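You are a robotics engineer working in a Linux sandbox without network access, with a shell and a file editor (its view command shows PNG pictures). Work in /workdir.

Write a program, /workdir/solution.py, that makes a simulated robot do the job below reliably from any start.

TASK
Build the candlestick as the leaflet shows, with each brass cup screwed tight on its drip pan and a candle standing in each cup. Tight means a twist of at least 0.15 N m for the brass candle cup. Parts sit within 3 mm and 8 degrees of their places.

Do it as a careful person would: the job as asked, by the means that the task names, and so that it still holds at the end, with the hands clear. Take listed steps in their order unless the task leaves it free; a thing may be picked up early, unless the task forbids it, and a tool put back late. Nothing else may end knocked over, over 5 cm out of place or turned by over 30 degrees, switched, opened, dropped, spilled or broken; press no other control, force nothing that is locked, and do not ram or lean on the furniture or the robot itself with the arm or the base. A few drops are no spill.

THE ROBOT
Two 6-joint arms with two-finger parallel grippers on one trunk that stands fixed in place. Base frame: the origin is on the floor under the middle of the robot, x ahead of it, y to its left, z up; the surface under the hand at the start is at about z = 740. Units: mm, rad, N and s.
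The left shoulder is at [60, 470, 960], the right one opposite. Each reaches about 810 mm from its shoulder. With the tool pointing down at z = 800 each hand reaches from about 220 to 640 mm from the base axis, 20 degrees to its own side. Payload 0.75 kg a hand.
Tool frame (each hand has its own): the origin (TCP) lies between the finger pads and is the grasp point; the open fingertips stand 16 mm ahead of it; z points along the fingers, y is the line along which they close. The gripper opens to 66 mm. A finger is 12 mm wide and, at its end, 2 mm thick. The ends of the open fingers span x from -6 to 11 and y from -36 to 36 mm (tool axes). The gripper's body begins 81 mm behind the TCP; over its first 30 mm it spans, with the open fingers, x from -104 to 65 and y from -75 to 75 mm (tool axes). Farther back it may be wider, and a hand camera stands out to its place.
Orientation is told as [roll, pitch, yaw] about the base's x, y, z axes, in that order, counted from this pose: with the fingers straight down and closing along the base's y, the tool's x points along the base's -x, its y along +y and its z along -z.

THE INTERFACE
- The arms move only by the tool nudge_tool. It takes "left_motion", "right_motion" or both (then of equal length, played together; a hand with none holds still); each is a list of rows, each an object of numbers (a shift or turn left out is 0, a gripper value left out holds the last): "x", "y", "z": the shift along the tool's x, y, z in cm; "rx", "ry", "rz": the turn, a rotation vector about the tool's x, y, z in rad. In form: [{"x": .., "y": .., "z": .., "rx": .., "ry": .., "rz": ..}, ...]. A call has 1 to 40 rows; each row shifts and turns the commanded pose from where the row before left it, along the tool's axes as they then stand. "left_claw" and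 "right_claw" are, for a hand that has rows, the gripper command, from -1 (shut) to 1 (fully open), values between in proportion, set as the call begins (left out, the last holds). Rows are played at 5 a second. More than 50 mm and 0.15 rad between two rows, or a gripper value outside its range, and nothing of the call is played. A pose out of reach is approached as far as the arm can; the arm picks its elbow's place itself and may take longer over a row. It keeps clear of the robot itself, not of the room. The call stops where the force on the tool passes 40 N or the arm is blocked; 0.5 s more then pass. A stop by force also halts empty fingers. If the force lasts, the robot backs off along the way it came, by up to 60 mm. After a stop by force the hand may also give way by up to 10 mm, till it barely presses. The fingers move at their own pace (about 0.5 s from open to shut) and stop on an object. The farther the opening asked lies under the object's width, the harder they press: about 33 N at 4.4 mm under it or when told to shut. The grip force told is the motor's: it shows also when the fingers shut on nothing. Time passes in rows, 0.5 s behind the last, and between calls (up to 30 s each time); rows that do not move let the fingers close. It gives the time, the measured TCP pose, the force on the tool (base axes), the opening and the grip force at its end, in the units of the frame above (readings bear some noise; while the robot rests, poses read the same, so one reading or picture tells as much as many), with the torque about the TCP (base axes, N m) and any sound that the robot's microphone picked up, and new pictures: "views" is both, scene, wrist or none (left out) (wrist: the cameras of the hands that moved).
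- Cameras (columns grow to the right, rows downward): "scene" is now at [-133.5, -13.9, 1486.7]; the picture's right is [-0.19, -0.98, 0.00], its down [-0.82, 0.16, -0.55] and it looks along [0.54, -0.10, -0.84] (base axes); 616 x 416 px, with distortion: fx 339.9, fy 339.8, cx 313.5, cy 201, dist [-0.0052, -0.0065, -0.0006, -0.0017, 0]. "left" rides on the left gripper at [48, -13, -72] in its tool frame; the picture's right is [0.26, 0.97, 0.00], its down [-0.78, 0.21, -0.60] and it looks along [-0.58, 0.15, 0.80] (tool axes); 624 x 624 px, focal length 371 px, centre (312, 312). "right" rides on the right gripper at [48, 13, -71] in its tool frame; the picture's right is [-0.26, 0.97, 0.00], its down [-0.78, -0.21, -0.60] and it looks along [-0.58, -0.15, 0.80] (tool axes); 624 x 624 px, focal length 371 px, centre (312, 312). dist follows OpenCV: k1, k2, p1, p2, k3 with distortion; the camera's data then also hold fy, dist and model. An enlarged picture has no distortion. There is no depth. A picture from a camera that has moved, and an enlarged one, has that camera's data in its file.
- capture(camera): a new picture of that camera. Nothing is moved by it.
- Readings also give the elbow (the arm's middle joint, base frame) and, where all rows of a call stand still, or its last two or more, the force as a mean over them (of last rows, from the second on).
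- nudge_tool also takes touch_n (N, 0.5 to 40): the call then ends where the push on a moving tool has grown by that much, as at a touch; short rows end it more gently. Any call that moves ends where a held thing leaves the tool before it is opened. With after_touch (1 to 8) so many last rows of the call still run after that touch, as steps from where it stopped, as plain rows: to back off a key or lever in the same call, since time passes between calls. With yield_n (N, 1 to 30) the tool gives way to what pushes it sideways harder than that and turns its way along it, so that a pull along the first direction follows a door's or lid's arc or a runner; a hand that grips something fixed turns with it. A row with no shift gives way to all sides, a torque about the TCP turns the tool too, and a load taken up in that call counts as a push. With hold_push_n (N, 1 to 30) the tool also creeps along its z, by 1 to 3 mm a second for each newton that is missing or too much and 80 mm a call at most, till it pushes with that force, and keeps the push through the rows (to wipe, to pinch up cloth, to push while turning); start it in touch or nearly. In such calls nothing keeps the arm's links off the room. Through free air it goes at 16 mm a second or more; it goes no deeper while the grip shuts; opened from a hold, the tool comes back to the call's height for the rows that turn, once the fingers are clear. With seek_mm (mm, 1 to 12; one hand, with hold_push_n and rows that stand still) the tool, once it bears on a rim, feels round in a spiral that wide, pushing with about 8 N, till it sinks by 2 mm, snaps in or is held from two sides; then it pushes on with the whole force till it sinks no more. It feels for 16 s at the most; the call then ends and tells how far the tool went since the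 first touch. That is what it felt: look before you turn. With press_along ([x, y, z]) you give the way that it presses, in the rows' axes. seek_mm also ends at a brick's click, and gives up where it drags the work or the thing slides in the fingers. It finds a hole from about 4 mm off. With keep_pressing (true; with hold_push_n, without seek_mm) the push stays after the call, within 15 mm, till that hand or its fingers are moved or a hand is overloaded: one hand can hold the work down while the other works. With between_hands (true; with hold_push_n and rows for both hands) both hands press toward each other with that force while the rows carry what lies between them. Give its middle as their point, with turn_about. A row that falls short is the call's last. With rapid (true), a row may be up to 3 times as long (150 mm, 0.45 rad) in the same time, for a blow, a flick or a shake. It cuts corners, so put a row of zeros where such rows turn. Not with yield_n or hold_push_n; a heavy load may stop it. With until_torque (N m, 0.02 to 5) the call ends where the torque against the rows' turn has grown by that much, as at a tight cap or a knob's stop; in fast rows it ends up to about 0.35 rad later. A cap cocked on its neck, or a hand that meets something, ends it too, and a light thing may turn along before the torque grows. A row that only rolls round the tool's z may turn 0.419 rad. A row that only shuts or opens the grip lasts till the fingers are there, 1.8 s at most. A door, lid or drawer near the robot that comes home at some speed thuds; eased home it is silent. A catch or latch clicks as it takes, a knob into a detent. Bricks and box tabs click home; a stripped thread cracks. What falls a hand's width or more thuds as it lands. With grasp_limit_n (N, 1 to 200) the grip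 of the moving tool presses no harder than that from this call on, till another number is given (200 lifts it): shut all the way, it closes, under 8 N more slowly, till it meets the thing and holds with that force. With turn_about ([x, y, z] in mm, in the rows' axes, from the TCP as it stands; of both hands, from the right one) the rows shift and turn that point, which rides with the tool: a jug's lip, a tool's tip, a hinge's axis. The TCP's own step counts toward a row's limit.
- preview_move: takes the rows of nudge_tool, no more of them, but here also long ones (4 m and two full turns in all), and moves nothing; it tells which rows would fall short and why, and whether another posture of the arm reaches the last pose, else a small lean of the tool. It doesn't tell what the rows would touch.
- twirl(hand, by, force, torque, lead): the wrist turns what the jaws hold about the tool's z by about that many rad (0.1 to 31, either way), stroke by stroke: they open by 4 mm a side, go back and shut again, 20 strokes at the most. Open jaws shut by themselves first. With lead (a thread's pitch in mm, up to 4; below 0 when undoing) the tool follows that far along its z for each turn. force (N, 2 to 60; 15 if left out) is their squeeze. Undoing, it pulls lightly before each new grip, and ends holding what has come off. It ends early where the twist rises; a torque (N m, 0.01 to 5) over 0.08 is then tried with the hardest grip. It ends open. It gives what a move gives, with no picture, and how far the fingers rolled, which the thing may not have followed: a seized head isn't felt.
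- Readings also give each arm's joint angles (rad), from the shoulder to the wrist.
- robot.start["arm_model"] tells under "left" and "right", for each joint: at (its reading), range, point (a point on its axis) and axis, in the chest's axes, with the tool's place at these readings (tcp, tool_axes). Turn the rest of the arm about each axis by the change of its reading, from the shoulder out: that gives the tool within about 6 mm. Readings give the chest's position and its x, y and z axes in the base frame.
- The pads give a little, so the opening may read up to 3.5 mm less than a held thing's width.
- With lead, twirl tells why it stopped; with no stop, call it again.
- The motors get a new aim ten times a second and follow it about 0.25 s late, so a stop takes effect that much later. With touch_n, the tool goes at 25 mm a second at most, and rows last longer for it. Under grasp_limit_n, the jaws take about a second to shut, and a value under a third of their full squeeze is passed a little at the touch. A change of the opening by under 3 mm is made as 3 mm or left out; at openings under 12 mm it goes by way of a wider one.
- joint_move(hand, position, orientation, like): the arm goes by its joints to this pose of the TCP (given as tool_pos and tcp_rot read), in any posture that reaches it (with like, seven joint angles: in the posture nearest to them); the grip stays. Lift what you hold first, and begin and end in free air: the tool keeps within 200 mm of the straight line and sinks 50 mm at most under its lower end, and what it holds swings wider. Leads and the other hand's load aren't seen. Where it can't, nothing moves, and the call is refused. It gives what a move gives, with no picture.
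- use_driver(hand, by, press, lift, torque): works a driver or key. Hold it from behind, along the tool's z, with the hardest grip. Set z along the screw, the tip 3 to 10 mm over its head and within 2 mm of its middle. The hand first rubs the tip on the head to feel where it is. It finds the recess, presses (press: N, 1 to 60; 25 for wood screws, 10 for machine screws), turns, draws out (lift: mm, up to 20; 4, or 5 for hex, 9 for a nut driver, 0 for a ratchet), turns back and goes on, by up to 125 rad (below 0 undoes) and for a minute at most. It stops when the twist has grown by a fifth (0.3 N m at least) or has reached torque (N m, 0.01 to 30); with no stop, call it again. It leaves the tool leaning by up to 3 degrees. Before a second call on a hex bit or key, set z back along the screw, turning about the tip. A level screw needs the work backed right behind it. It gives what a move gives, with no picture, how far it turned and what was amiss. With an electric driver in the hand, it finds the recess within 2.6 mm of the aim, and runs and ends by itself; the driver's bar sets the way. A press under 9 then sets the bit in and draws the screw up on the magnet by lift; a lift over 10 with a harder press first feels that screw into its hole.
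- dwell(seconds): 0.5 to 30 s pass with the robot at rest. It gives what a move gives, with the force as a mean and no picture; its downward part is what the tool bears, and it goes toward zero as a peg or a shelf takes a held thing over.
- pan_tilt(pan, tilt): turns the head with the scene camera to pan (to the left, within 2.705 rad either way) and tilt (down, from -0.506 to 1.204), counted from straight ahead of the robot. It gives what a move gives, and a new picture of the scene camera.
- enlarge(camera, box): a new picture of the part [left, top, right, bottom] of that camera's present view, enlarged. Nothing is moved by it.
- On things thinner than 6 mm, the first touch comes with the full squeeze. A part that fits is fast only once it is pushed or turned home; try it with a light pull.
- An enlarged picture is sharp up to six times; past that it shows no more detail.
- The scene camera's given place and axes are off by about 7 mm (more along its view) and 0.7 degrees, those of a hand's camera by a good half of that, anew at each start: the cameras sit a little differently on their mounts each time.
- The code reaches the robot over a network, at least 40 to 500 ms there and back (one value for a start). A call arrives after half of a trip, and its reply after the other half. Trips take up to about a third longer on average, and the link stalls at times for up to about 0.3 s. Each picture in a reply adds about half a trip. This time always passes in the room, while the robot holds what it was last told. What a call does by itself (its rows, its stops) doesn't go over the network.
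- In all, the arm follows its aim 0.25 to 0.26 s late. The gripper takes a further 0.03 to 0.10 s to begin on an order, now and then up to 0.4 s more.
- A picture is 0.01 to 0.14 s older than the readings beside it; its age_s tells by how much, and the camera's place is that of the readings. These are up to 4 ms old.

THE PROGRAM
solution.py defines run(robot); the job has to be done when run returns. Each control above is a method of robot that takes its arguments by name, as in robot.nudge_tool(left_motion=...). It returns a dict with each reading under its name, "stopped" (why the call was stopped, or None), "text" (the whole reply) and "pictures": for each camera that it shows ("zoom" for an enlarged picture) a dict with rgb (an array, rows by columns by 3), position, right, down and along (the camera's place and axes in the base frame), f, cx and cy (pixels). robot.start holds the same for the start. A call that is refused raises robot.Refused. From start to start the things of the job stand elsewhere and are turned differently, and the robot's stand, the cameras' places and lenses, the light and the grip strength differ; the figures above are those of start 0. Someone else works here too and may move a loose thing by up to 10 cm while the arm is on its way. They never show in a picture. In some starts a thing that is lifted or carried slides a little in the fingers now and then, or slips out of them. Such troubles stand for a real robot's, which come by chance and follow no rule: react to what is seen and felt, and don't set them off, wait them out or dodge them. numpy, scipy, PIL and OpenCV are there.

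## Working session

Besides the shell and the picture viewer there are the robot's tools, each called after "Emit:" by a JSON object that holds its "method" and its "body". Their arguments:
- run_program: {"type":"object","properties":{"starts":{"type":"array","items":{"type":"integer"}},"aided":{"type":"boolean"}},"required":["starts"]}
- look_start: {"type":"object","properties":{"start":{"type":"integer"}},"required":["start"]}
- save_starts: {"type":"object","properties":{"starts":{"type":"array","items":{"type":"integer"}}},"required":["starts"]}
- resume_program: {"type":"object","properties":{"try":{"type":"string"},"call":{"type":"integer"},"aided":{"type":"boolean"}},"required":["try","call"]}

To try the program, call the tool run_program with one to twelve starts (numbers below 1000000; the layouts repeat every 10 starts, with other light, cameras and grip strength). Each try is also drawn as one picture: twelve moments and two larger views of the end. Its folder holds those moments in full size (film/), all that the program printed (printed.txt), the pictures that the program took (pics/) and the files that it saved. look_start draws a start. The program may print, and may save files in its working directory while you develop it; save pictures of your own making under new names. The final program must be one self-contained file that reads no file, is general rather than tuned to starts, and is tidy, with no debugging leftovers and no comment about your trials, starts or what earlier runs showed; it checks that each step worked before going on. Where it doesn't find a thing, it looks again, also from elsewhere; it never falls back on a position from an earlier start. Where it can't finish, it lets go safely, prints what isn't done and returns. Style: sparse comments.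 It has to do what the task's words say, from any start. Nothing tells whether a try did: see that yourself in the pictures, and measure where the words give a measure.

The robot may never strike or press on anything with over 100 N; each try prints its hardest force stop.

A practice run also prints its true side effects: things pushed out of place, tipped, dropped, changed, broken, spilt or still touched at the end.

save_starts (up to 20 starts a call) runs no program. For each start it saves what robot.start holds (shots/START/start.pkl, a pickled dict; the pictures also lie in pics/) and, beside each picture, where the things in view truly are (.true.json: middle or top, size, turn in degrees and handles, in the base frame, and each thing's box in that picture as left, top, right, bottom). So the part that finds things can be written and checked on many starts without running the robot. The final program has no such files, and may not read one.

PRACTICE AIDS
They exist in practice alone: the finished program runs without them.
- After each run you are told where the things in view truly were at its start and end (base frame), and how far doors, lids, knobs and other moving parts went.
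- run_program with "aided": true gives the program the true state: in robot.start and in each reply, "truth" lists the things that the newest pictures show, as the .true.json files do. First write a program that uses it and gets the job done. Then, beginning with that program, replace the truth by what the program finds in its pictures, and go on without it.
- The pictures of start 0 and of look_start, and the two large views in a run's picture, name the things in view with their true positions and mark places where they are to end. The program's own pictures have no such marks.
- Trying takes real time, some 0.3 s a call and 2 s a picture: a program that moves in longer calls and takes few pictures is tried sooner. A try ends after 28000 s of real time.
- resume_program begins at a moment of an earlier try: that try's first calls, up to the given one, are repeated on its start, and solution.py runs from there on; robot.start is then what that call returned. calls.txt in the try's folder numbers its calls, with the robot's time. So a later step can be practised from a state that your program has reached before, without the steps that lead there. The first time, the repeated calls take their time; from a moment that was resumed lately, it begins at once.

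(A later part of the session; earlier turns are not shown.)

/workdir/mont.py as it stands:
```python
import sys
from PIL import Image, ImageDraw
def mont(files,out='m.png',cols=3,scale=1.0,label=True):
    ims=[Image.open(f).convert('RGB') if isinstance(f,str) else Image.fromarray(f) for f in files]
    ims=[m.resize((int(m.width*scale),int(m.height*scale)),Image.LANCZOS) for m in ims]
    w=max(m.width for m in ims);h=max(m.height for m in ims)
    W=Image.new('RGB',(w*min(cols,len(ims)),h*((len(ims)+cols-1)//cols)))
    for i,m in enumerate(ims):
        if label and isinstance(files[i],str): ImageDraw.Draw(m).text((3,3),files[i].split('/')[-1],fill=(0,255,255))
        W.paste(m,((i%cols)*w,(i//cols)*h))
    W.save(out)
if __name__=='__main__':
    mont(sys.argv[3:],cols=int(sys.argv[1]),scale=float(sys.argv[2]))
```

View /workdir/m.png

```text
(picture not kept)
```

```bash
cd /workdir && cat dev/e_find.py
```

```text
# ---------------------------------------------------------------- finding parts on the table

BENCH = np.array([[190.0, -520.0], [830.0, 620.0]])
UPRIGHT, LYING, UPSIDE_DOWN = range(3)


def on_bench(X, rim=0.0):
    return ((X[..., :2] > BENCH[0] + rim) & (X[..., :2] < BENCH[1] - rim)).all(-1)


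def resting(kind, rest, xy=(0, 0), yaw=0.0):
    """Frame of a part that rests on the table with its middle over xy."""
    R = rot_z(yaw) @ (np.eye(3), rot_x(-np.pi / 2), rot_x(np.pi))[rest]
    middle = R @ kind.shape.middle
    z = kind.side - middle[2] if rest == LYING else -(kind.shape.V @ R[2]).min()
    return frame((xy[0] - middle[0], xy[1] - middle[1], TABLE + z), R)


def rest_of(T):
    return UPRIGHT if T[2, 2] > 0.7 else UPSIDE_DOWN if T[2, 2] < -0.7 else LYING


def rests_of(kind, anyhow):
    if not anyhow:
        return [LYING if kind is CUP else UPRIGHT]
    return [UPRIGHT] + [LYING] * bool(kind.side) + [UPSIDE_DOWN] * (kind in (PAN, CUP))


def yaw_of(T):
    return heading(T[:3, 2]) - np.pi / 2 if rest_of(T) == LYING else heading(T[:3, 0])


def rested(kind, T):
    return resting(kind, rest_of(T), apply(T, kind.shape.middle), yaw_of(T))


def in_own_axes(T, sigmas):
    """Covariance of a small move of T, given sigmas along and about the axes that T is told in."""
    R = np.kron(np.eye(2), T[:3, :3])
    return R.T @ np.diag(np.square(sigmas)) @ R


class Colours:
    """Maps of how dark, how yellow and how much like the bare table each pixel is."""

    def __init__(self, view):
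        rgb = cv2.GaussianBlur(view.rgb, (0, 0), 0.8).astype(np.float32)
        light, yellow, red = cv2.split(cv2.transform(rgb, np.float32([[0.33, 0.42, 0.25], [0.6, 0.4, -1], [1, -1, 0]])))
        yellow, red = yellow / (light + 10), red / (light + 10)
        uv = np.stack(np.meshgrid(np.arange(0, view.w, 6), np.arange(0, view.h, 6)), -1)
        top = on_bench(view.on_plane(uv, TABLE), 70) & (view.ray(uv)[..., 2] < 0) & (light[::6, ::6] > 45)
        level, tint, flush = np.log(light[::6, ::6] + 1), yellow[::6, ::6], red[::6, ::6]
        top |= top.sum() < 50
        grey = top & (tint < np.percentile(tint[top], 40) + 0.08)
        x, y = uv[..., 0] / view.w - 0.5, uv[..., 1] / view.h - 0.5
        terms = np.stack([x * 0 + 1, x, y, x * x, x * y, y * y], -1)
        base = np.full(level.shape, np.percentile(level[grey], 60))
        for band in (0.3, 0.22, 0.16):
            use = grey & (np.abs(level - base) < band)
            A = terms[use]
            base = terms @ np.linalg.solve(A.T @ A + np.diag([1e-6, 1, 1, 3, 3, 3]), A.T @ level[use])
        self.light = light / cv2.resize(np.exp(base).astype(np.float32), (view.w, view.h))
        yellow, red = yellow - np.median(tint[use]), red - np.median(flush[use])
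        self.yellow = np.clip((yellow - 0.16) / 0.2, 0, 1)
        self.dark = np.clip((0.72 - self.light) / 0.25, 0, 1) * (1 - self.yellow)
        size = int(22 * view.f / max(view.T[2, 3] - TABLE, 150) * max(-view.T[2, 2], 0.5)) // 2 * 2 + 1
        self.filled = cv2.morphologyEx(self.dark, cv2.MORPH_CLOSE, np.ones((size, size), np.uint8))
        self.coloured = (yellow > 0.2) | (np.abs(red) > 0.13)
        self.bare = ~self.coloured & (self.light > 0.62) & (self.light < 1.24)

    def of(self, kind):
        return self.filled if kind is PAN else self.dark if kind.shape.stuff == IRON else self.yellow


def yaws_of(kind, rest):
    period = 2 * np.pi if rest == LYING else np.pi if kind.symmetry == 2 else 0
    steps = period * max(kind.shape.radius, 22) / 11
    return np.linspace(0, period, int(steps) + 1, endpoint=False)


def proposals(view, colour, kind, rests, taken, region):
    """Places where the part's silhouette fits the colour map: (score, frame), best first."""
    height = view.T[2, 3] - TABLE
    cell, scale = max(0.15 * height, 25.0, 0.35 * kind.shape.radius), min(1.0, 0.55 * height / view.f, 14 * height / view.f / kind.shape.radius ** 0.75)
    small = cv2.resize(colour * (1 - 0.6 * taken), None, fx=scale, fy=scale, interpolation=cv2.INTER_AREA)
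    pad = 200
    small = cv2.copyMakeBorder(small, pad, pad, pad, pad, cv2.BORDER_CONSTANT)
    to_small = lambda X: (view.project(X) + 0.5) * scale - 0.5
    camera, found = inv(view.T), []
    for x in np.arange(region[0][0], region[1][0], cell) + cell / 2:
        for y in np.arange(region[0][1], region[1][1], cell) + cell / 2:
            for rest in rests:
                middle = apply(resting(kind, rest, (x, y)), kind.shape.middle)
                depth = apply(camera, middle)[2]
                if depth < 60 or not view.inside(view.project(middle), -20):
                    continue
                at = to_small(middle)
                reach = np.ceil(np.abs(to_small(middle + square(cell + 8, 0)) - at).max(0)).astype(int)
                half = int(1.25 * kind.shape.radius * view.f * scale / depth) + 4
                corner = np.round(at).astype(int) - half
                low, high = corner - reach + pad, corner + reach + 2 * half + 1 + pad
                window = small[max(low[1], 0):high[1], max(low[0], 0):high[0]]
                if window.shape != tuple(high - low)[::-1] or window.sum() < 25:
                    continue
                for yaw in yaws_of(kind, rest):
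                    T = resting(kind, rest, (x, y), yaw)
                    mask = view.silhouette([(kind.shape, camera @ T)], scale, corner, (2 * half + 1,) * 2)
                    if window.sum() < 0.4 * mask.sum():
                        break
                    rim = cv2.dilate(mask, np.ones((5, 5), np.uint8)) - mask
                    score = cv2.matchTemplate(window, np.float32(mask / mask.sum() - rim / rim.sum()), cv2.TM_CCORR)
                    for j, i in np.argwhere((score > 0.2) & (score == cv2.dilate(score, np.ones((7, 7), np.uint8)))):
                        X = view.on_plane((at + (i, j) - reach + 0.5) / scale - 0.5, middle[2])
                        if np.abs(X - middle).max() < cell / 2 + 6:
                            found.append((float(score[j, i]), shifted(T, X - middle)))
    kept = []
    for score, T in sorted(found, key=lambda f: -f[0]):
        near = [K for _, K in kept if norm(apply(K, kind.shape.middle) - apply(T, kind.shape.middle)) < 14]
        if len(near) < 4 and not any(np.trace(K[:3, :3].T @ T[:3, :3]) > 2.97 for K in near):
            kept.append((score, T))
    return kept


def overlapping(view, shape, T, bodies):
    """Those of the bodies (in the camera's frame) that may touch the shape's outline in the picture."""
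    P = apply(T, shape.middle)
    kept = []
    for other, F in bodies:
        Q = apply(F, other.middle)
        apart = np.arccos(np.clip(unit(P) @ unit(Q), -1, 1))
        if apart < 1.15 * (shape.radius / norm(P) + other.radius / norm(Q)) + 0.08 or other.stuff == BLACK:
            kept.append((other, F))
    return kept


def spheres_at(kind, T):
    return np.c_[apply(T, kind.spheres[:, :3]), kind.spheres[:, 3]]


def gap(A, B):
    """Smallest distance between two sets of spheres."""
    if not len(A) or not len(B):
        return 1e3
    return float((np.linalg.norm(A[:, None, :3] - B[:, :3], axis=2) - A[:, 3:] - B[:, 3]).min())


class Sighting:
    """A proposal fitted to the edges; merit weighs edges met and colour covered."""

    def __init__(self, view, colours, kind, T, bodies):
        camera = inv(view.T)
        hiding = overlapping(view, kind.shape, camera @ T, bodies)
        lying, scale = rest_of(T) == LYING, view.f / norm(apply(camera, T[:3, 3]))
        lean = 0.12 if lying and kind is CUP and scale > 1.6 else 0.012
        sight = np.r_[T[:3, :3].T @ (T[:3, 3] - view.T[:3, 3]) * 0.02, 0, 0, 0]
        prior = np.linalg.inv(in_own_axes(T, (5, 5, 1.5, lean, lean, 0.25 if kind.symmetry or lying else 0.01)) + np.outer(sight, sight))
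        spins = np.arange(4) * np.pi / 8 if kind.symmetry == 4 and not lying else (0,)
        reach = max(4.0, 6 * scale)
        fitted = lambda F, search, reaches: fit_edges(view, [(kind.shape, np.eye(4))], F, prior, hiding, search, reaches)
        fits = [fitted(camera @ T @ frame(R=rot_z(spin)), 1.4 * reach * (kind.shape.stuff == IRON), (reach, 0.7 * reach, 3, 2, 2)) for spin in spins]
        for _ in range(2 * (scale > 1.6)):
            best = max(fits, key=lambda f: f.share)
            middle = apply(best.T, kind.shape.middle)
            if 0.2 < best.share < 0.85:
                fits += [fitted(shifted(best.T, -nearer * unit(middle)), 6, (4, 3, 2)) for nearer in (-3, 3, 6)]
        self.kind, self.fit = kind, max(fits, key=lambda f: f.share)
        T = view.T @ self.fit.T
        rest = rest_of(T)
        middle = apply(resting(kind, rest), kind.shape.middle)
        xy = view.on_plane(view.project(apply(T, kind.shape.middle)), middle[2])
        self.T, self.evidence = resting(kind, rest, xy, yaw_of(T)), self.fit.count - self.fit.points / 3
        line = Outline(view, [(kind.shape, self.fit.T)] + hiding, 1, 3)
        shown = (line.owner[line.label] == 0) & (line.label >= 0)
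        if kind.shape.stuff == IRON:
            shown &= colours.yellow < 0.9
        self.fill = float(colours.of(kind)[shown].mean()) if shown.any() else 0.0
        self.seen = shown.sum() / max(view.silhouette([(kind.shape, self.fit.T)]).sum(), 1)
        self.merit = self.fit.share * min(1.0, self.fill / 0.7) * min(1.0, self.seen / 0.7) ** 0.5 * (0.85 if rest == UPSIDE_DOWN else 1)
        hole = np.hypot(*line.X[:, :2].T) < 5
        if kind is PAN and hole.any():
            self.merit *= min(1.0, find_edges(view, line, 2)[1][hole].mean() / 0.6)


def leaflet_in(view):
    """The leaflet's frame, from the upper corners of the brightest sheet before the wall."""
    light = view.layers[..., 0]
    band = np.round(view.project(grid([850], range(-250, 250, 5), range(830, 920, 10))))
    paper = np.uint8(light > 0.88 * np.percentile(view.sample(band)[:, 0], 85))
    labels = cv2.connectedComponents(cv2.morphologyEx(paper, cv2.MORPH_CLOSE, np.ones((7, 7), np.uint8)))[1]
    met = view.sample(band, np.float32(labels)).astype(int)
    uv = cv2.findNonZero(np.uint8(labels == np.bincount(met[met > 0]).argmax()))[:, 0]
    left, right = view.on_plane(uv[(uv @ [[1, -1], [1, 1]]).argmin(0)], TABLE + LEAFLET.height)
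    R = rot_z(heading(left - right) - np.pi / 2)
    return frame((left + right) / 2 - R @ LEAFLET.shape.middle * 2, R)


def post_turn(view, T, hiding):
    """By how much the foot at T (in the camera) has to turn for the lit and the shaded face of its post to lie as seen."""
    eye, across = inv(T)[:3, 3] * (1, 1, 0), np.arange(-9, 9.01, 0.2)
    uv = view.pixel(apply(T, across[:, None, None] * np.cross(UP, unit(eye)) + np.arange(40, 135, 2.0)[:, None] * UP))
    free = (view.inside(uv) & (view.sample(uv, view.silhouette(hiding)) == 0)).all(0)
    if free.sum() < 15 or norm(eye) < 40:
        return None
    profile = np.log(view.sample(uv[:, free])[..., 0] + 10).mean(1)
    slope = np.gradient(profile)
    a, b = np.argmin(slope * (np.abs(across + 5.8) < 2)), np.argmax(slope * (np.abs(across - 5.8) < 2))
    if b - a < 35:
        return None
    faces, n = profile[a + 4:b - 3], np.arange(1, b - a - 7)
    k = np.argmax(np.cumsum(faces - faces.mean())[:-1] ** 2 / n / n[::-1])
    turn = np.arctan2(k + 4.5, b - a - k - 4.5)
    sharp = abs(faces[min(k + 3, len(faces) - 1)] - faces[max(k - 2, 0)]) > 0.09
    fits = abs(across[b] - across[a] - POST_SIDE * (np.cos(turn) + np.sin(turn))) < 1.7
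    return wrap(heading(eye) + turn, np.pi / 2) if sharp and fits else None


def detect(view, wanted, known, hiding=(), region=BENCH, colours=None, barred=lambda X: False):
    """Finds the wanted parts {kind: (how many, rests)} beside the known ones [(kind, frame)]."""
    colours = colours or Colours(view)
    camera, known, found = inv(view.T), list(known), []
    bodies = lambda: [(kind.shape, camera @ T) for kind, T in known] + list(hiding)
    missing = lambda kind: wanted[kind][0] - sum(s.kind is kind for s in found)
    free = lambda kind, T: not barred(apply(T, kind.shape.middle)) and all(gap(spheres_at(kind, T), spheres_at(*k)) > -7 for k in known)
    for least in (0.72, 0.5):
        taken, sightings = view.silhouette(bodies()).astype(np.float32), []
        for kind, (_, rests) in wanted.items():
            if missing(kind):
                places = [T for _, T in proposals(view, colours.of(kind), kind, rests, taken, region) if free(kind, T)]
                tries = (missing(kind) + 7) * min(4, sum(len(yaws_of(kind, rest)) for rest in rests))
                sightings += [Sighting(view, colours, kind, T, bodies()) for T in places[:tries]]
        for s in sorted(sightings, key=lambda s: -s.merit):
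            if s.merit > least and missing(s.kind) and free(s.kind, s.T):
                rivals = [r for r in sightings if r.kind is s.kind and r.merit > 0.7 * s.merit and gap(*[spheres_at(s.kind, o.T) for o in (r, s)]) < -15]
                s = max([s] + [r for r in rivals if rest_of(r.T) != rest_of(s.T) and free(r.kind, r.T)], key=lambda r: r.evidence)
                found.append(s)
                known.append((s.kind, s.T))
    return found
```

```bash
cd /workdir && for f in runs/0[23]*/log.txt; do grep -an "slipped out" $f | cut -d: -f1 | while read n; do k=$(sed -n "${n}p" $f | sed 's/.*: the \(.*\) slipped.*/\1/'); pre=$(head -$n $f | grep -aE "PICK|FIT|DOWN|SCREW" | tail -2 | cut -d' ' -f3-9 | cut -c1-50 | tr '\n' '|'); nx=$(tail -n +$n $f | grep -a -A3 -m1 "PICK [a-z]* $k" | grep -aE "PICK|look" | head -2 | sed 's/.*PICK [a-z]* //; s/open.*//; s/.*look . \([a-z]*[0-9.!]*\).*\(e\[[^]]*\][^ ]*\).*/\1 \2/' | cut -c1-60| tr '\n' ' '); echo "$(echo $f | cut -c6-17) $(sed -n "${n}p" $f | cut -d' ' -f1) $k :: $nx"; done; done | cut -c1-190
```

```text
021_start6/l [920 cup :: cup rest 0 [ 396.7 -213.1  757.2]  [928 1696]   look r cup0.83/111 d[-0.  -0.   0.1] r[ 0.  0.  
027_start11/ [652 pan :: pan rest 0 [466.7 311.5 745.4]  pan0.75 e[-6.3  2.6  0.4] 
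027_start11/ [820 cup :: cup rest 0 [ 270.1 -198.4  757.2]  cup0.81 e[-3.9  2.6  0.2] 
027_start15/ [254 long arm :: long arm rest 0 [413.8 165.5 768.5]  lon0.93 e[ 1.5 -3.6 -0.5]y-0 
027_start15/ [488 pan :: pan rest 0 [617.4 214.3 745.4]  pan0.78 e[ 0.8 -4.5  0.5] 
027_start16/ [363 pan :: pan rest 0 [455.  333.9 745.4]  pan0.75 e[-6.  -1.   0.4] 
027_start17/ [238 ball :: ball rest 0 [ 516.  -130.1  760. ]  bal0.95 e[ 3.8 -0.   0. ]y1 
027_start18/ [132 cup :: cup rest 1 [ 341.9 -146.4  753.3]  [141 342]   look r cup0.91/162 d[-0.6  0.4 -0.1] r[ 0.  -0.  
027_start19/ [60 cup :: cup rest 0 [358.  -95.6 757.2]  cup1.00 e[4.2 4.3 0.2] 
031_start21/ [96 spacer :: spacer rest 0 [377.9 -91.5 757. ]  [104 242]   look r spa0.00!/0 d[ 0.   0.2 -0.2] r[-0.   0.1  
031_start21/ [129 cup :: cup rest 1 [327.8 -93.6 753.3]  [137 305]   look l cup0.71/56 d[ 2.4 -0.2 -0.3] r[ 6.7 -2.1  
031_start25/ [132 cup :: cup rest 1 [ 335.2 -154.9  753.3]  [140 347]   look r cup0.26!/20 d[-0.5  0.1 -0.1] r[ 0. -0. - 
031_start25/ [325 spacer :: spacer rest 0 [ 686.7 -142.4  757. ]  spa0.92 e[-3.2  0.4 -0. ]y-0 
035_start30/ [113 cup :: cup rest 1 [ 445.8 -405.3  753.3]  [122 287]   look r cup0.90/72 d[ 2.2 -2.2  0.2] r[-12.    1. 
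035_start30/ [197 ball :: ball rest 0 [ 681.4 -401.6  760. ]  bal0.89 e[9.1 0.8 0.1]y-1 
035_start31/ [121 cup :: cup rest 1 [315.9 -47.  753.3]  [129 308]   look l cup1.00/79 d[-0.1  0.2 -0.1] r[-0.   0.   
035_start31/ [202 cup :: cup rest 1 [ 264.7 -282.2  753.3]  cup1.00 e[-3.9  1.2  2. ]t79 
035_start31/ [477 pan :: pan rest 0 [467.5 308.7 745.4]  pan0.84 e[-3.5 -0.3  0.5] 
035_start31/ [517 pan :: pan rest 0 [312.9 334.6 745.4]  pan0.74 e[-3.   0.5  0.4] 
035_start36/ [711 cup :: cup rest 0 [ 488.3 -156.2  757.4]  [738 1592]   look r cup0.79/132 d[ 0.1 -0.   0.1] r[-0. -0.  
035_start36/ [2265 cup :: cup rest 1 [306.5 114.6 753.3]  [2276 4978]   look l cup0.07!/6 d[ 0.3  0.1 -0. ] r[-0. -0.  
035_start38/ [31 long arm :: 
037_start50/ [824 candle :: candle rest 0 [ 487.2 -222.4  779.4]  can0.98 e[ 6.1 -1.4  0.5] 
037_start51/ [976 candle :: candle rest 0 [ 426.5 -120.   779.3]  can1.00 e[-4.4 -2.   0.3] 
037_start52/ [895 candle :: candle rest 0 [ 485.7 -194.2  779.4]  can1.00 e[-2.3  0.8  0.4] 
037_start53/ [853 candle :: candle rest 0 [ 483.6 -371.6  779.5]  can0.96 e[3.5 0.5 0.5] 
037_start54/ [836 candle :: candle rest 0 [ 388.9 -298.   779.4]  can0.91 e[-1.9 -4.   0.4] 
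037_start55/ [153 cup :: cup rest 1 [ 368.1 -252.3  753.3]  [162 356]   look r cup0.80/102 d[ 0.9  1.7 -1.3] r[11.3  7.3 
037_start56/ [90 cup :: cup rest 1 [ 460.5 -141.9  753.4]  [98 245]   look r cup0.94/80 d[-0.1 -0.6 -0.1] r[ 0.  0. -0. 
037_start56/ [355 pan :: pan rest 0 [285.2 337.3 745.3]  pan0.72 e[-6.8  0.3  0.3] 
037_start56/ [467 pan :: pan rest 0 [635.5 329.8 745.4]  pan0.71 e[-6.4 -0.3  0.4] 
037_start56/ [794 candle :: candle rest 0 [416.8 253.5 779.4]  can0.92 e[-7.  -0.4  0.4] 
037_start57/ [881 candle :: candle rest 0 [ 466.4 -188.3  779.3]  can0.95 e[4.4 1.7 0.3] 
037_start58/ [877 candle :: candle rest 0 [ 297.2 -336.   779.4]  can0.96 e[3.2 4.9 0.4] 
037_start59/ [443 pan :: pan rest 0 [568.5 165.2 745.4]  pan0.70 e[-1.5  1.2  0.4] 
038_start60/ [30 long arm :: long arm rest 0 [312.5 -43.7 768.5]  lon0.88 e[ 2.5  1.5 -0.5]y0 
038_start61/ [86 cup :: cup rest 1 [ 311.8 -131.1  753.3]  [94 223]   look r cup0.71/107 d[ 1.3 -1.7 -0.9] r[-11.   -4. 
038_start63/ [340 short arm :: short arm rest 1 [622.1 277.3 748. ]  sho0.25! e[-2.9  2.3 -5. ]y-0t80 
038_start69/ [679 cup :: cup rest 0 [ 379.4 -232.8  757.2]  [687 1400]   look r cup0.86/131 d[0.2 0.1 0.1] r[0. 0. 0.] r 
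```

```bash
cd /workdir && awk -F'[][ ]' '$2>=28 && $2<=60' runs/035_start38/log.txt | cut -c1-170 | head -24; cat x_inject.py; grep -n "\.side\b" dev/[c-l]_*.py | grep -v "self.side\|hand.side" | cut -c1-170
```

```text
[28 96]   grip 0 -> 24.7 33.0
[29 98] DOWN [ 379.  -412.   769.6] rest 0
[30 100]   TEXT nudge_tool heard: thud, thud | stopped in row 5 (right hand): the held thing left the tool; the commanded pose is now the measured one
[30 100] Trying again: the right hand was stopped: stopped in row 5 (right hand): the held thing left the tool; the commanded pose is now the measured one.
[30 100] STEP cpu 39 wall 199 rss 173
[30 100] RECOVER right long arm
[31 102]   grip 0 -> 0.0 25.9
[31 102] Trying again: the long arm slipped out of the fingers.
[31 102] STEP cpu 39 wall 201 rss 173
[31 102] RECOVER right None
[38 106]   adopt: unknown ['long arm']
[38 106] PEER [319.  -96.8 892.1] (0,)
[39 135]   look r foo0.97 can0.97 can0.94 cup0.96 cup1.00 rac1.00 cup1.00
[39 135]   adopt: unknown ['long arm']
[39 135] PEER [319.  -96.8 892.1] (1.2,)
[40 158]   look r foo0.89 can0.00! cup0.93 pan0.88 sho0.00!
[40 158]   adopt: unknown ['long arm']
[40 158] PEER [492.7 -86.9 818.7] (-1.2,)
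[41 180]   look r foo0.95 pan0.61 sho1.00! can1.00! cup1.00 can1.00 can0.96
[41 180]   adopt: unknown ['long arm']
[41 180] PEER [492.7 -86.9 818.7] (1.2,)
[42 206]   look r foo0.95 can0.98 can0.96 cup1.00 cup0.88 sho0.85 pan0.86
[42 206]   adopt: unknown ['long arm']
[42 206] PEER [ 620. -330.  740.] (0,)
# practice only: drop the first candle on purpose, to exercise the recovery
MODE=int(abs(hash(os.getcwd()))%2) if not os.getcwd()[-1].isdigit() else int(os.getcwd()[-1])%2
DONE=[]
def drop(h):
    DONE.append(1); print('INJECT',MODE,h.held.middle); o=h.opening
    h.play([{"z":0.0}]*4,40); h.play([{"z":0.0}]*3,0)
    raise Trouble('the hand was stopped: dropped on purpose')
_fit=Skills.fit_on
def fit_on(job,h,slot,spin):
    if slot.kind is CANDLE and not DONE:
        if MODE:
            load=spheres_at(CANDLE,h.held.local); goal=slot.T@frame(UP*(slot.entry+22),spin)@inv(h.held.local)
            path=route(h,goal,h.width,job.obstacles(h.held),load); X=h.pose(path)[:,:3,3]
            d=np.linalg.norm((X-X[0])[:,:2],axis=1); h.follow(path[:int(np.argmax(d>0.3*d[-1]))+1],0.8)
        drop(h)
    return _fit(job,h,slot,spin)
Skills.fit_on=fit_on
dev/e_find.py:16:    z = kind.side - middle[2] if rest == LYING else -(kind.shape.V @ R[2]).min()
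dev/e_find.py:27:    return [UPRIGHT] + [LYING] * bool(kind.side) + [UPSIDE_DOWN] * (kind in (PAN, CUP))
dev/h_plan.py:175:    spins, ahead = spins if kind.symmetry == 2 else ROUND, max(ahead, 21.3 - kind.side)
dev/k_plan.py:203:        for rest in {UPRIGHT: [UPRIGHT], LYING: [UPRIGHT, LYING], UPSIDE_DOWN: [LYING] * bool(kind.side)}[rest_now]:
```

```bash
cd /workdir && for r in 021_start6:920 027_start11:652 027_start15:254 027_start15:488 027_start16:363 027_start17:238 031_start21:96 031_start25:325 035_start30:197 035_start31:477 035_start31:517 037_start56:355 037_start56:467 037_start59:443 038_start60:30 038_start63:340; do f=runs/${r%:*}/log.txt; n=${r#*:}; echo "$r $(awk -F'[][ ]' -v n=$n '$2<=n' $f | grep -a PICK | tail -1 | cut -d' ' -f4-14 | sed 's/open.*//') => $(awk -F'[][ ]' -v n=$n '$2>=n && $2<=n+9' $f | grep -aE 'PEER|adopt' | head -3| cut -d' ' -f3- | tr '\n' ';' | cut -c1-150)"; done; cat dev/b_arm.py | head -72; sed -n 1,58p dev/g_hand.py
```

```text
021_start6:920 left cup rest 0 [438.6 195.8 757.2]  =>   adopt: unknown [];
027_start11:652 left pan rest 0 [464.9 311.7 745.5]  =>   adopt: unknown [];  adopt: unknown [];
027_start15:254 left long arm rest 0 [415.1 164.7 768.6]  =>   adopt: unknown [];  adopt: unknown ['long arm'];
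027_start15:488 left pan rest 0 [613.7 216.2 745.4]  =>   adopt: unknown [];  adopt: unknown [];
027_start16:363 left pan rest 0 [452.6 331.9 745.4]  =>   adopt: unknown [];  adopt: unknown [];
027_start17:238 right ball rest 0 [ 516.9 -133.8  760.1]  =>   adopt: unknown [];  adopt: unknown [];
031_start21:96 right spacer rest 0 [376.2 -97.4 756.9]  =>   adopt: unknown [];  adopt: unknown [];
031_start25:325 right spacer rest 0 [ 686.8 -144.2  757. ]  =>   adopt: unknown [];  adopt: unknown [];
035_start30:197 right ball rest 0 [ 684.5 -401.6  760. ]  =>   adopt: unknown [];  adopt: unknown [];
035_start31:477 left pan rest 0 [551.9 310.3 745.4]  =>   adopt: unknown [];
035_start31:517 left pan rest 0 [312.2 334.5 745.4]  =>   adopt: unknown [];  adopt: unknown [];
037_start56:355 left pan rest 0 [549.9 454.8 745.4]  =>   adopt: unknown [];
037_start56:467 left pan rest 0 [642.6 329.5 745.4]  =>   adopt: unknown [];  adopt: unknown [];
037_start59:443 left pan rest 0 [469.8 190.1 745.5]  =>   adopt: unknown [];
038_start60:30 right long arm rest 0 [312.  -43.9 768.5]  =>   adopt: unknown [];  adopt: unknown [];
038_start63:340 left short arm rest 0 [666.4 299.  767.5]  =>   adopt: unknown ['short arm'];PEER [664.9 298.9 912.7] (0,);  adopt: unknown [];

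# ---------------------------------------------------------------- kinematics

SHOULDER = {"left": np.array([60.0, 470.0, 960.0]), "right": np.array([60.0, -470.0, 960.0])}
UPPER, FORE, WRIST = 305.9, 300.0, 200.0
ELBOW_OFFSET = 0.1974
DOWNWARD = np.diag([-1.0, 1.0, -1.0])
FLANGE = rot_y(np.pi / 2)
LOWEST = np.array([-2.6, -2.9, 0.22, -2.5, 0.22, -2.9])
HIGHEST = np.array([2.6, -0.17, 2.75, 2.5, 2.1, 2.9])
STRETCH = np.array([0.09, 0.005, 0.09, 0.09, 0.09, 0.09])
STRENGTH, STRAIN_PER_MM = 1.1, 0.0014


def turns(axis, angles):
    """Rotation matrices about one coordinate axis, for an array of angles."""
    i, j = (axis + 1) % 3, (axis + 2) % 3
    R = np.zeros(np.shape(angles) + (3, 3))
    R[..., axis, axis] = 1
    R[..., i, i] = R[..., j, j] = np.cos(angles)
    R[..., j, i] = np.sin(angles)
    R[..., i, j] = -R[..., j, i]
    return R


def frames(p, R):
    T = np.zeros(np.broadcast_shapes(np.shape(p)[:-1], np.shape(R)[:-2]) + (4, 4))
    T[..., :3, :3], T[..., :3, 3], T[..., 3, 3] = R, p, 1
    return T


def links(hand, q):
    """Elbow, wrist centre and tool frame for joint angles (swing, upper arm, elbow, roll, pitch, roll)."""
    swing = turns(2, q[..., 0])
    elbow = SHOULDER[hand] + UPPER * (swing @ turns(1, q[..., 1]))[..., 0]
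    fore = swing @ turns(1, q[..., 1] + q[..., 2])
    wrist = elbow + FORE * fore[..., 0]
    R = fore @ turns(0, q[..., 3]) @ turns(1, q[..., 4]) @ turns(0, q[..., 5]) @ FLANGE
    return elbow, wrist, frames(wrist + WRIST * R[..., 2], R)


def forward(hand, q):
    return links(hand, q)[2]


def backward(hand, T):
    """Joint angles for tool frames; out of reach the elbow comes out straight."""
    w = T[..., :3, 3] - WRIST * T[..., :3, 2] - SHOULDER[hand]
    far = np.linalg.norm(w, axis=-1)
    d = np.clip(far, 50, UPPER + FORE - 1e-3)
    swing = np.arctan2(w[..., 1], w[..., 0])
    upper = -np.arcsin(w[..., 2] / far) - np.arccos((UPPER ** 2 + d ** 2 - FORE ** 2) / (2 * UPPER * d))
    bend = np.arccos((d ** 2 - UPPER ** 2 - FORE ** 2) / (2 * UPPER * FORE))
    M = turns(1, -upper - bend) @ turns(2, -swing) @ T[..., :3, :3] @ FLANGE.T
    return np.stack([swing, upper, bend, np.arctan2(M[..., 1, 0], -M[..., 2, 0]),
                     np.arccos(np.clip(M[..., 0, 0], -1, 1)), np.arctan2(M[..., 0, 1], M[..., 0, 2])], -1)


def leeway(q):
    """Distance to the nearest joint limit; below zero the posture is not used."""
    return np.minimum(q - LOWEST, HIGHEST - q).min(-1)


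def strain(q, mass):
    """The moment of the arm and its load on the shoulder, in kg m."""
    fore = q[..., 1] + q[..., 2]
    outward = np.cos(fore) * np.cos(q[..., 4]) - np.sin(fore) * np.sin(q[..., 4]) * np.cos(q[..., 3])
    return (0.601 + 0.306 * mass) * np.cos(q[..., 1]) + (0.353 + 0.3 * mass) * np.cos(fore) + (0.058 + 0.205 * mass) * outward


def read_pose(reply, hand):
    return frame(reply[hand + "_tool_pos"], Rotation.from_euler("xyz", reply[hand + "_tcp_rot"]).as_matrix() @ DOWNWARD)

# ---------------------------------------------------------------- moving a hand

class Trouble(Exception):
    """A step did not go as planned."""


SLACK = variances(0.3, 0.3, 0.3, 0.0012, 0.0012, 0.0012)


class Hand:
    """Plays joint paths as rows, with the joints' friction fed forward."""

    def __init__(self, robot, belief, name):
        self.robot, self.name, self.held, self.strength = robot, name, None, STRENGTH
        self.linkage = Linkage(belief, name)
        self.flange = Node(belief, self.linkage, frame((2.7, 0, 0)), variances(1.5, 1.5, 1.5, 0.005, 0.005, 0.005))
        self.tool = Node(belief, self.flange, np.eye(4), SLACK)
        self.command = read_pose(robot.start, name)
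        mount = inv(self.command @ self.flange.local) @ View.of(robot.start["pictures"][name]).T
        self.camera = Node(belief, self.tool, mount, variances(5, 5, 7, 0.006, 0.006, 0.006))
        self.side, self.trim, self.opening, self.short = np.zeros(6), np.zeros(6), 66.0, False
        self.read(robot.start)

    def read(self, reply):
        self.reply, self.width = reply, reply[self.name + "_gripper_width"]
        q = backward(self.name, read_pose(reply, self.name))
        self.tool.forget(np.exp(-norm(q - self.q) / 0.6), SLACK)
        self.linkage.q = q

    @property
    def q(self):
        return self.linkage.q

    @property
    def T(self):
        return self.tool.T

    def pose(self, q):
        return self.linkage.pose(q) @ self.flange.local @ self.tool.local

    def solve(self, T):
        return self.linkage.solve(T @ inv(self.flange.local @ self.tool.local))

    def posture(self, T, near=None):
        """Joint angles for the tool frame; at the joints' limits the tool leans rather than miss its place."""
        q = self.solve(T)
        low, high = LOWEST - STRETCH, HIGHEST + STRETCH
        if ((low < q) & (q < high)).all() and (near is None or np.abs(q - near).max() < 0.5):
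            return q
        near = np.clip(q, LOWEST, HIGHEST) if near is None else near
        miss = lambda u: np.r_[untwist(inv(T) @ self.pose(u)) * (1, 1, 1, 60, 60, 60), 6 * (u - near)]
        return least_squares(miss, near, bounds=(np.minimum(low, near - 1e-6), np.maximum(high, near + 1e-6))).x

    def lead(self, q, side):
        """How far the command has to lead each joint while it goes up (side 1) or down (side 0)."""
        reach = UPPER * np.cos(q[1]) + FORE * np.cos(q[1] + q[2])
        leads = np.array([[-2.3, -3 - 0.085 * reach, -13.5, -2.5, -4, -3], [2.3, 1.5, 1.5, 2.5, 1, 3]]) / 1000
```

```bash
cd /workdir && ls runs/035_start38/s*.jpg | head -3; python3 mont.py 2 0.7 runs/035_start38/s38.jpg runs/038_start63/s347.jpg
```

```text
runs/035_start38/s38.jpg
runs/035_start38/s88.jpg
runs/035_start38/s9.jpg
```

View /workdir/m.png

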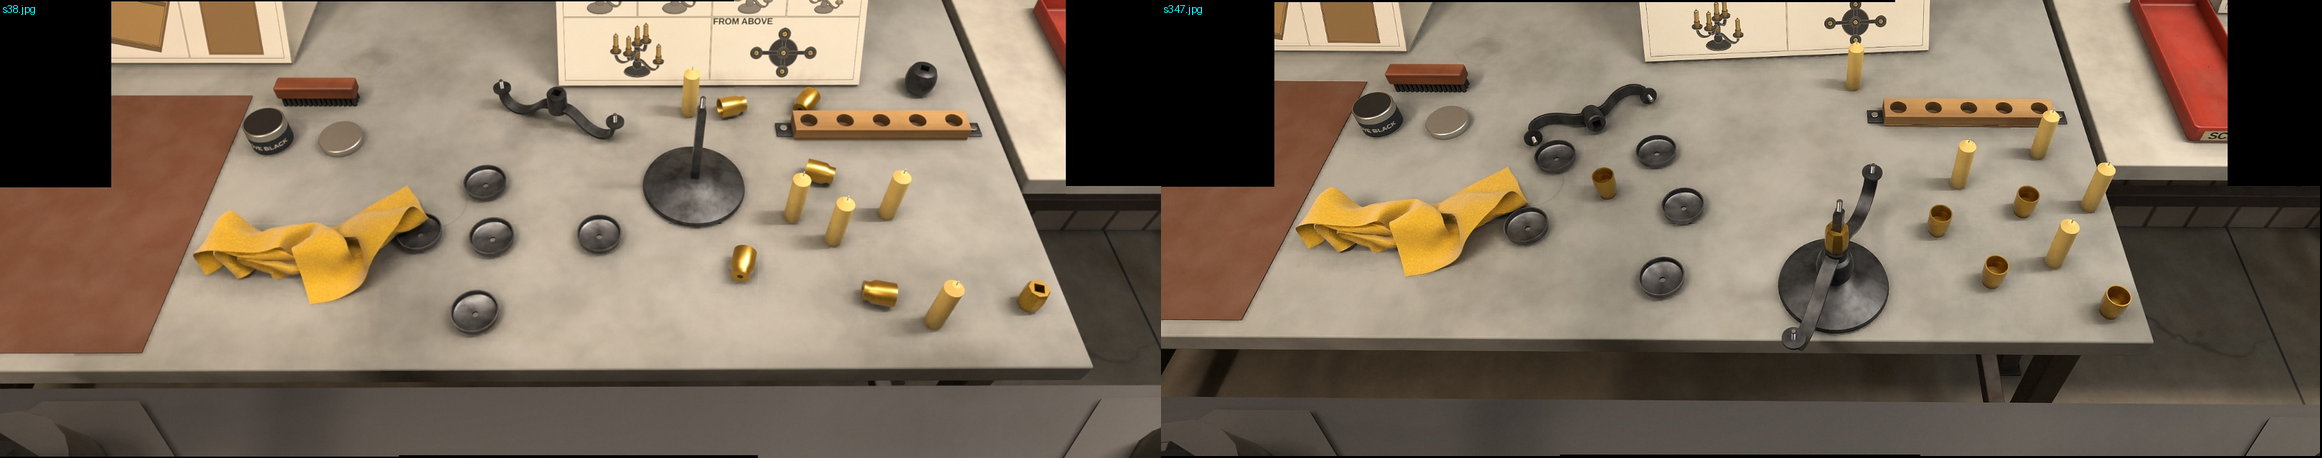

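```bash
cd /workdir && grep -n "\.height\b" dev/[g-l]_*.py | cut -c1-190; grep -n "def drag\b\|def blend\|def rot_x\|def twist" -A6 dev/a_core.py | head -40
```

```text
dev/h_plan.py:174:        return [Grasps(kind, spins, (124, 130, 136), [kind.height / 2], ahead, width, 17)]
dev/h_plan.py:179:        sets.append(Grasps(kind, range(0, 360, 6), [90], [kind.height / 2], ahead, kind.height, 12, np.pi / 2))
dev/i_eyes.py:106:            bare, eye = part is self.foot and self.slots[2].part is None, unit(inv(T)[:3, 3] - UP * part.kind.height)
dev/j_skills.py:59:    return slots + pans + cups + [Slot(CANDLE, cup, frame(UP * CUP_FLOOR), CUP.height - CUP_FLOOR) for cup in cups]
dev/j_skills.py:120:        held_at = apply(inv(grasp.G), UP * grasp.height)
dev/j_skills.py:133:        local[1, 3] -= apply(local, UP * grasp.height)[1]
dev/k_plan.py:59:        way = built[built[:, 2] - built[:, 3] < TABLE + kind.height + 45][::2]
dev/l_job.py:131:            over = apply(part.T, UP * (CUP.height + 32))
20:def rot_x(a):
21-    c, s = np.cos(a), np.sin(a)
22-    return np.array([[1, 0, 0], [0, c, -s], [0, s, c]])
23-
24-
25-def rot_y(a):
26-    c, s = np.cos(a), np.sin(a)
--
59:def twist(v):
60-    return frame(v[:3], rot_exp(v[3:]))
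61-
62-
63-def untwist(T):
64-    return np.r_[T[:3, 3], rot_log(T[:3, :3])]
65-
--
71:def blend(A, B, s):
72-    w = rot_log(A[:3, :3].T @ B[:3, :3])
73-    return frame(A[:3, 3] + s * (B[:3, 3] - A[:3, 3]), A[:3, :3] @ rot_exp(s * w))
74-
75-
76-def norm(v):
77-    return float(np.linalg.norm(v))
```

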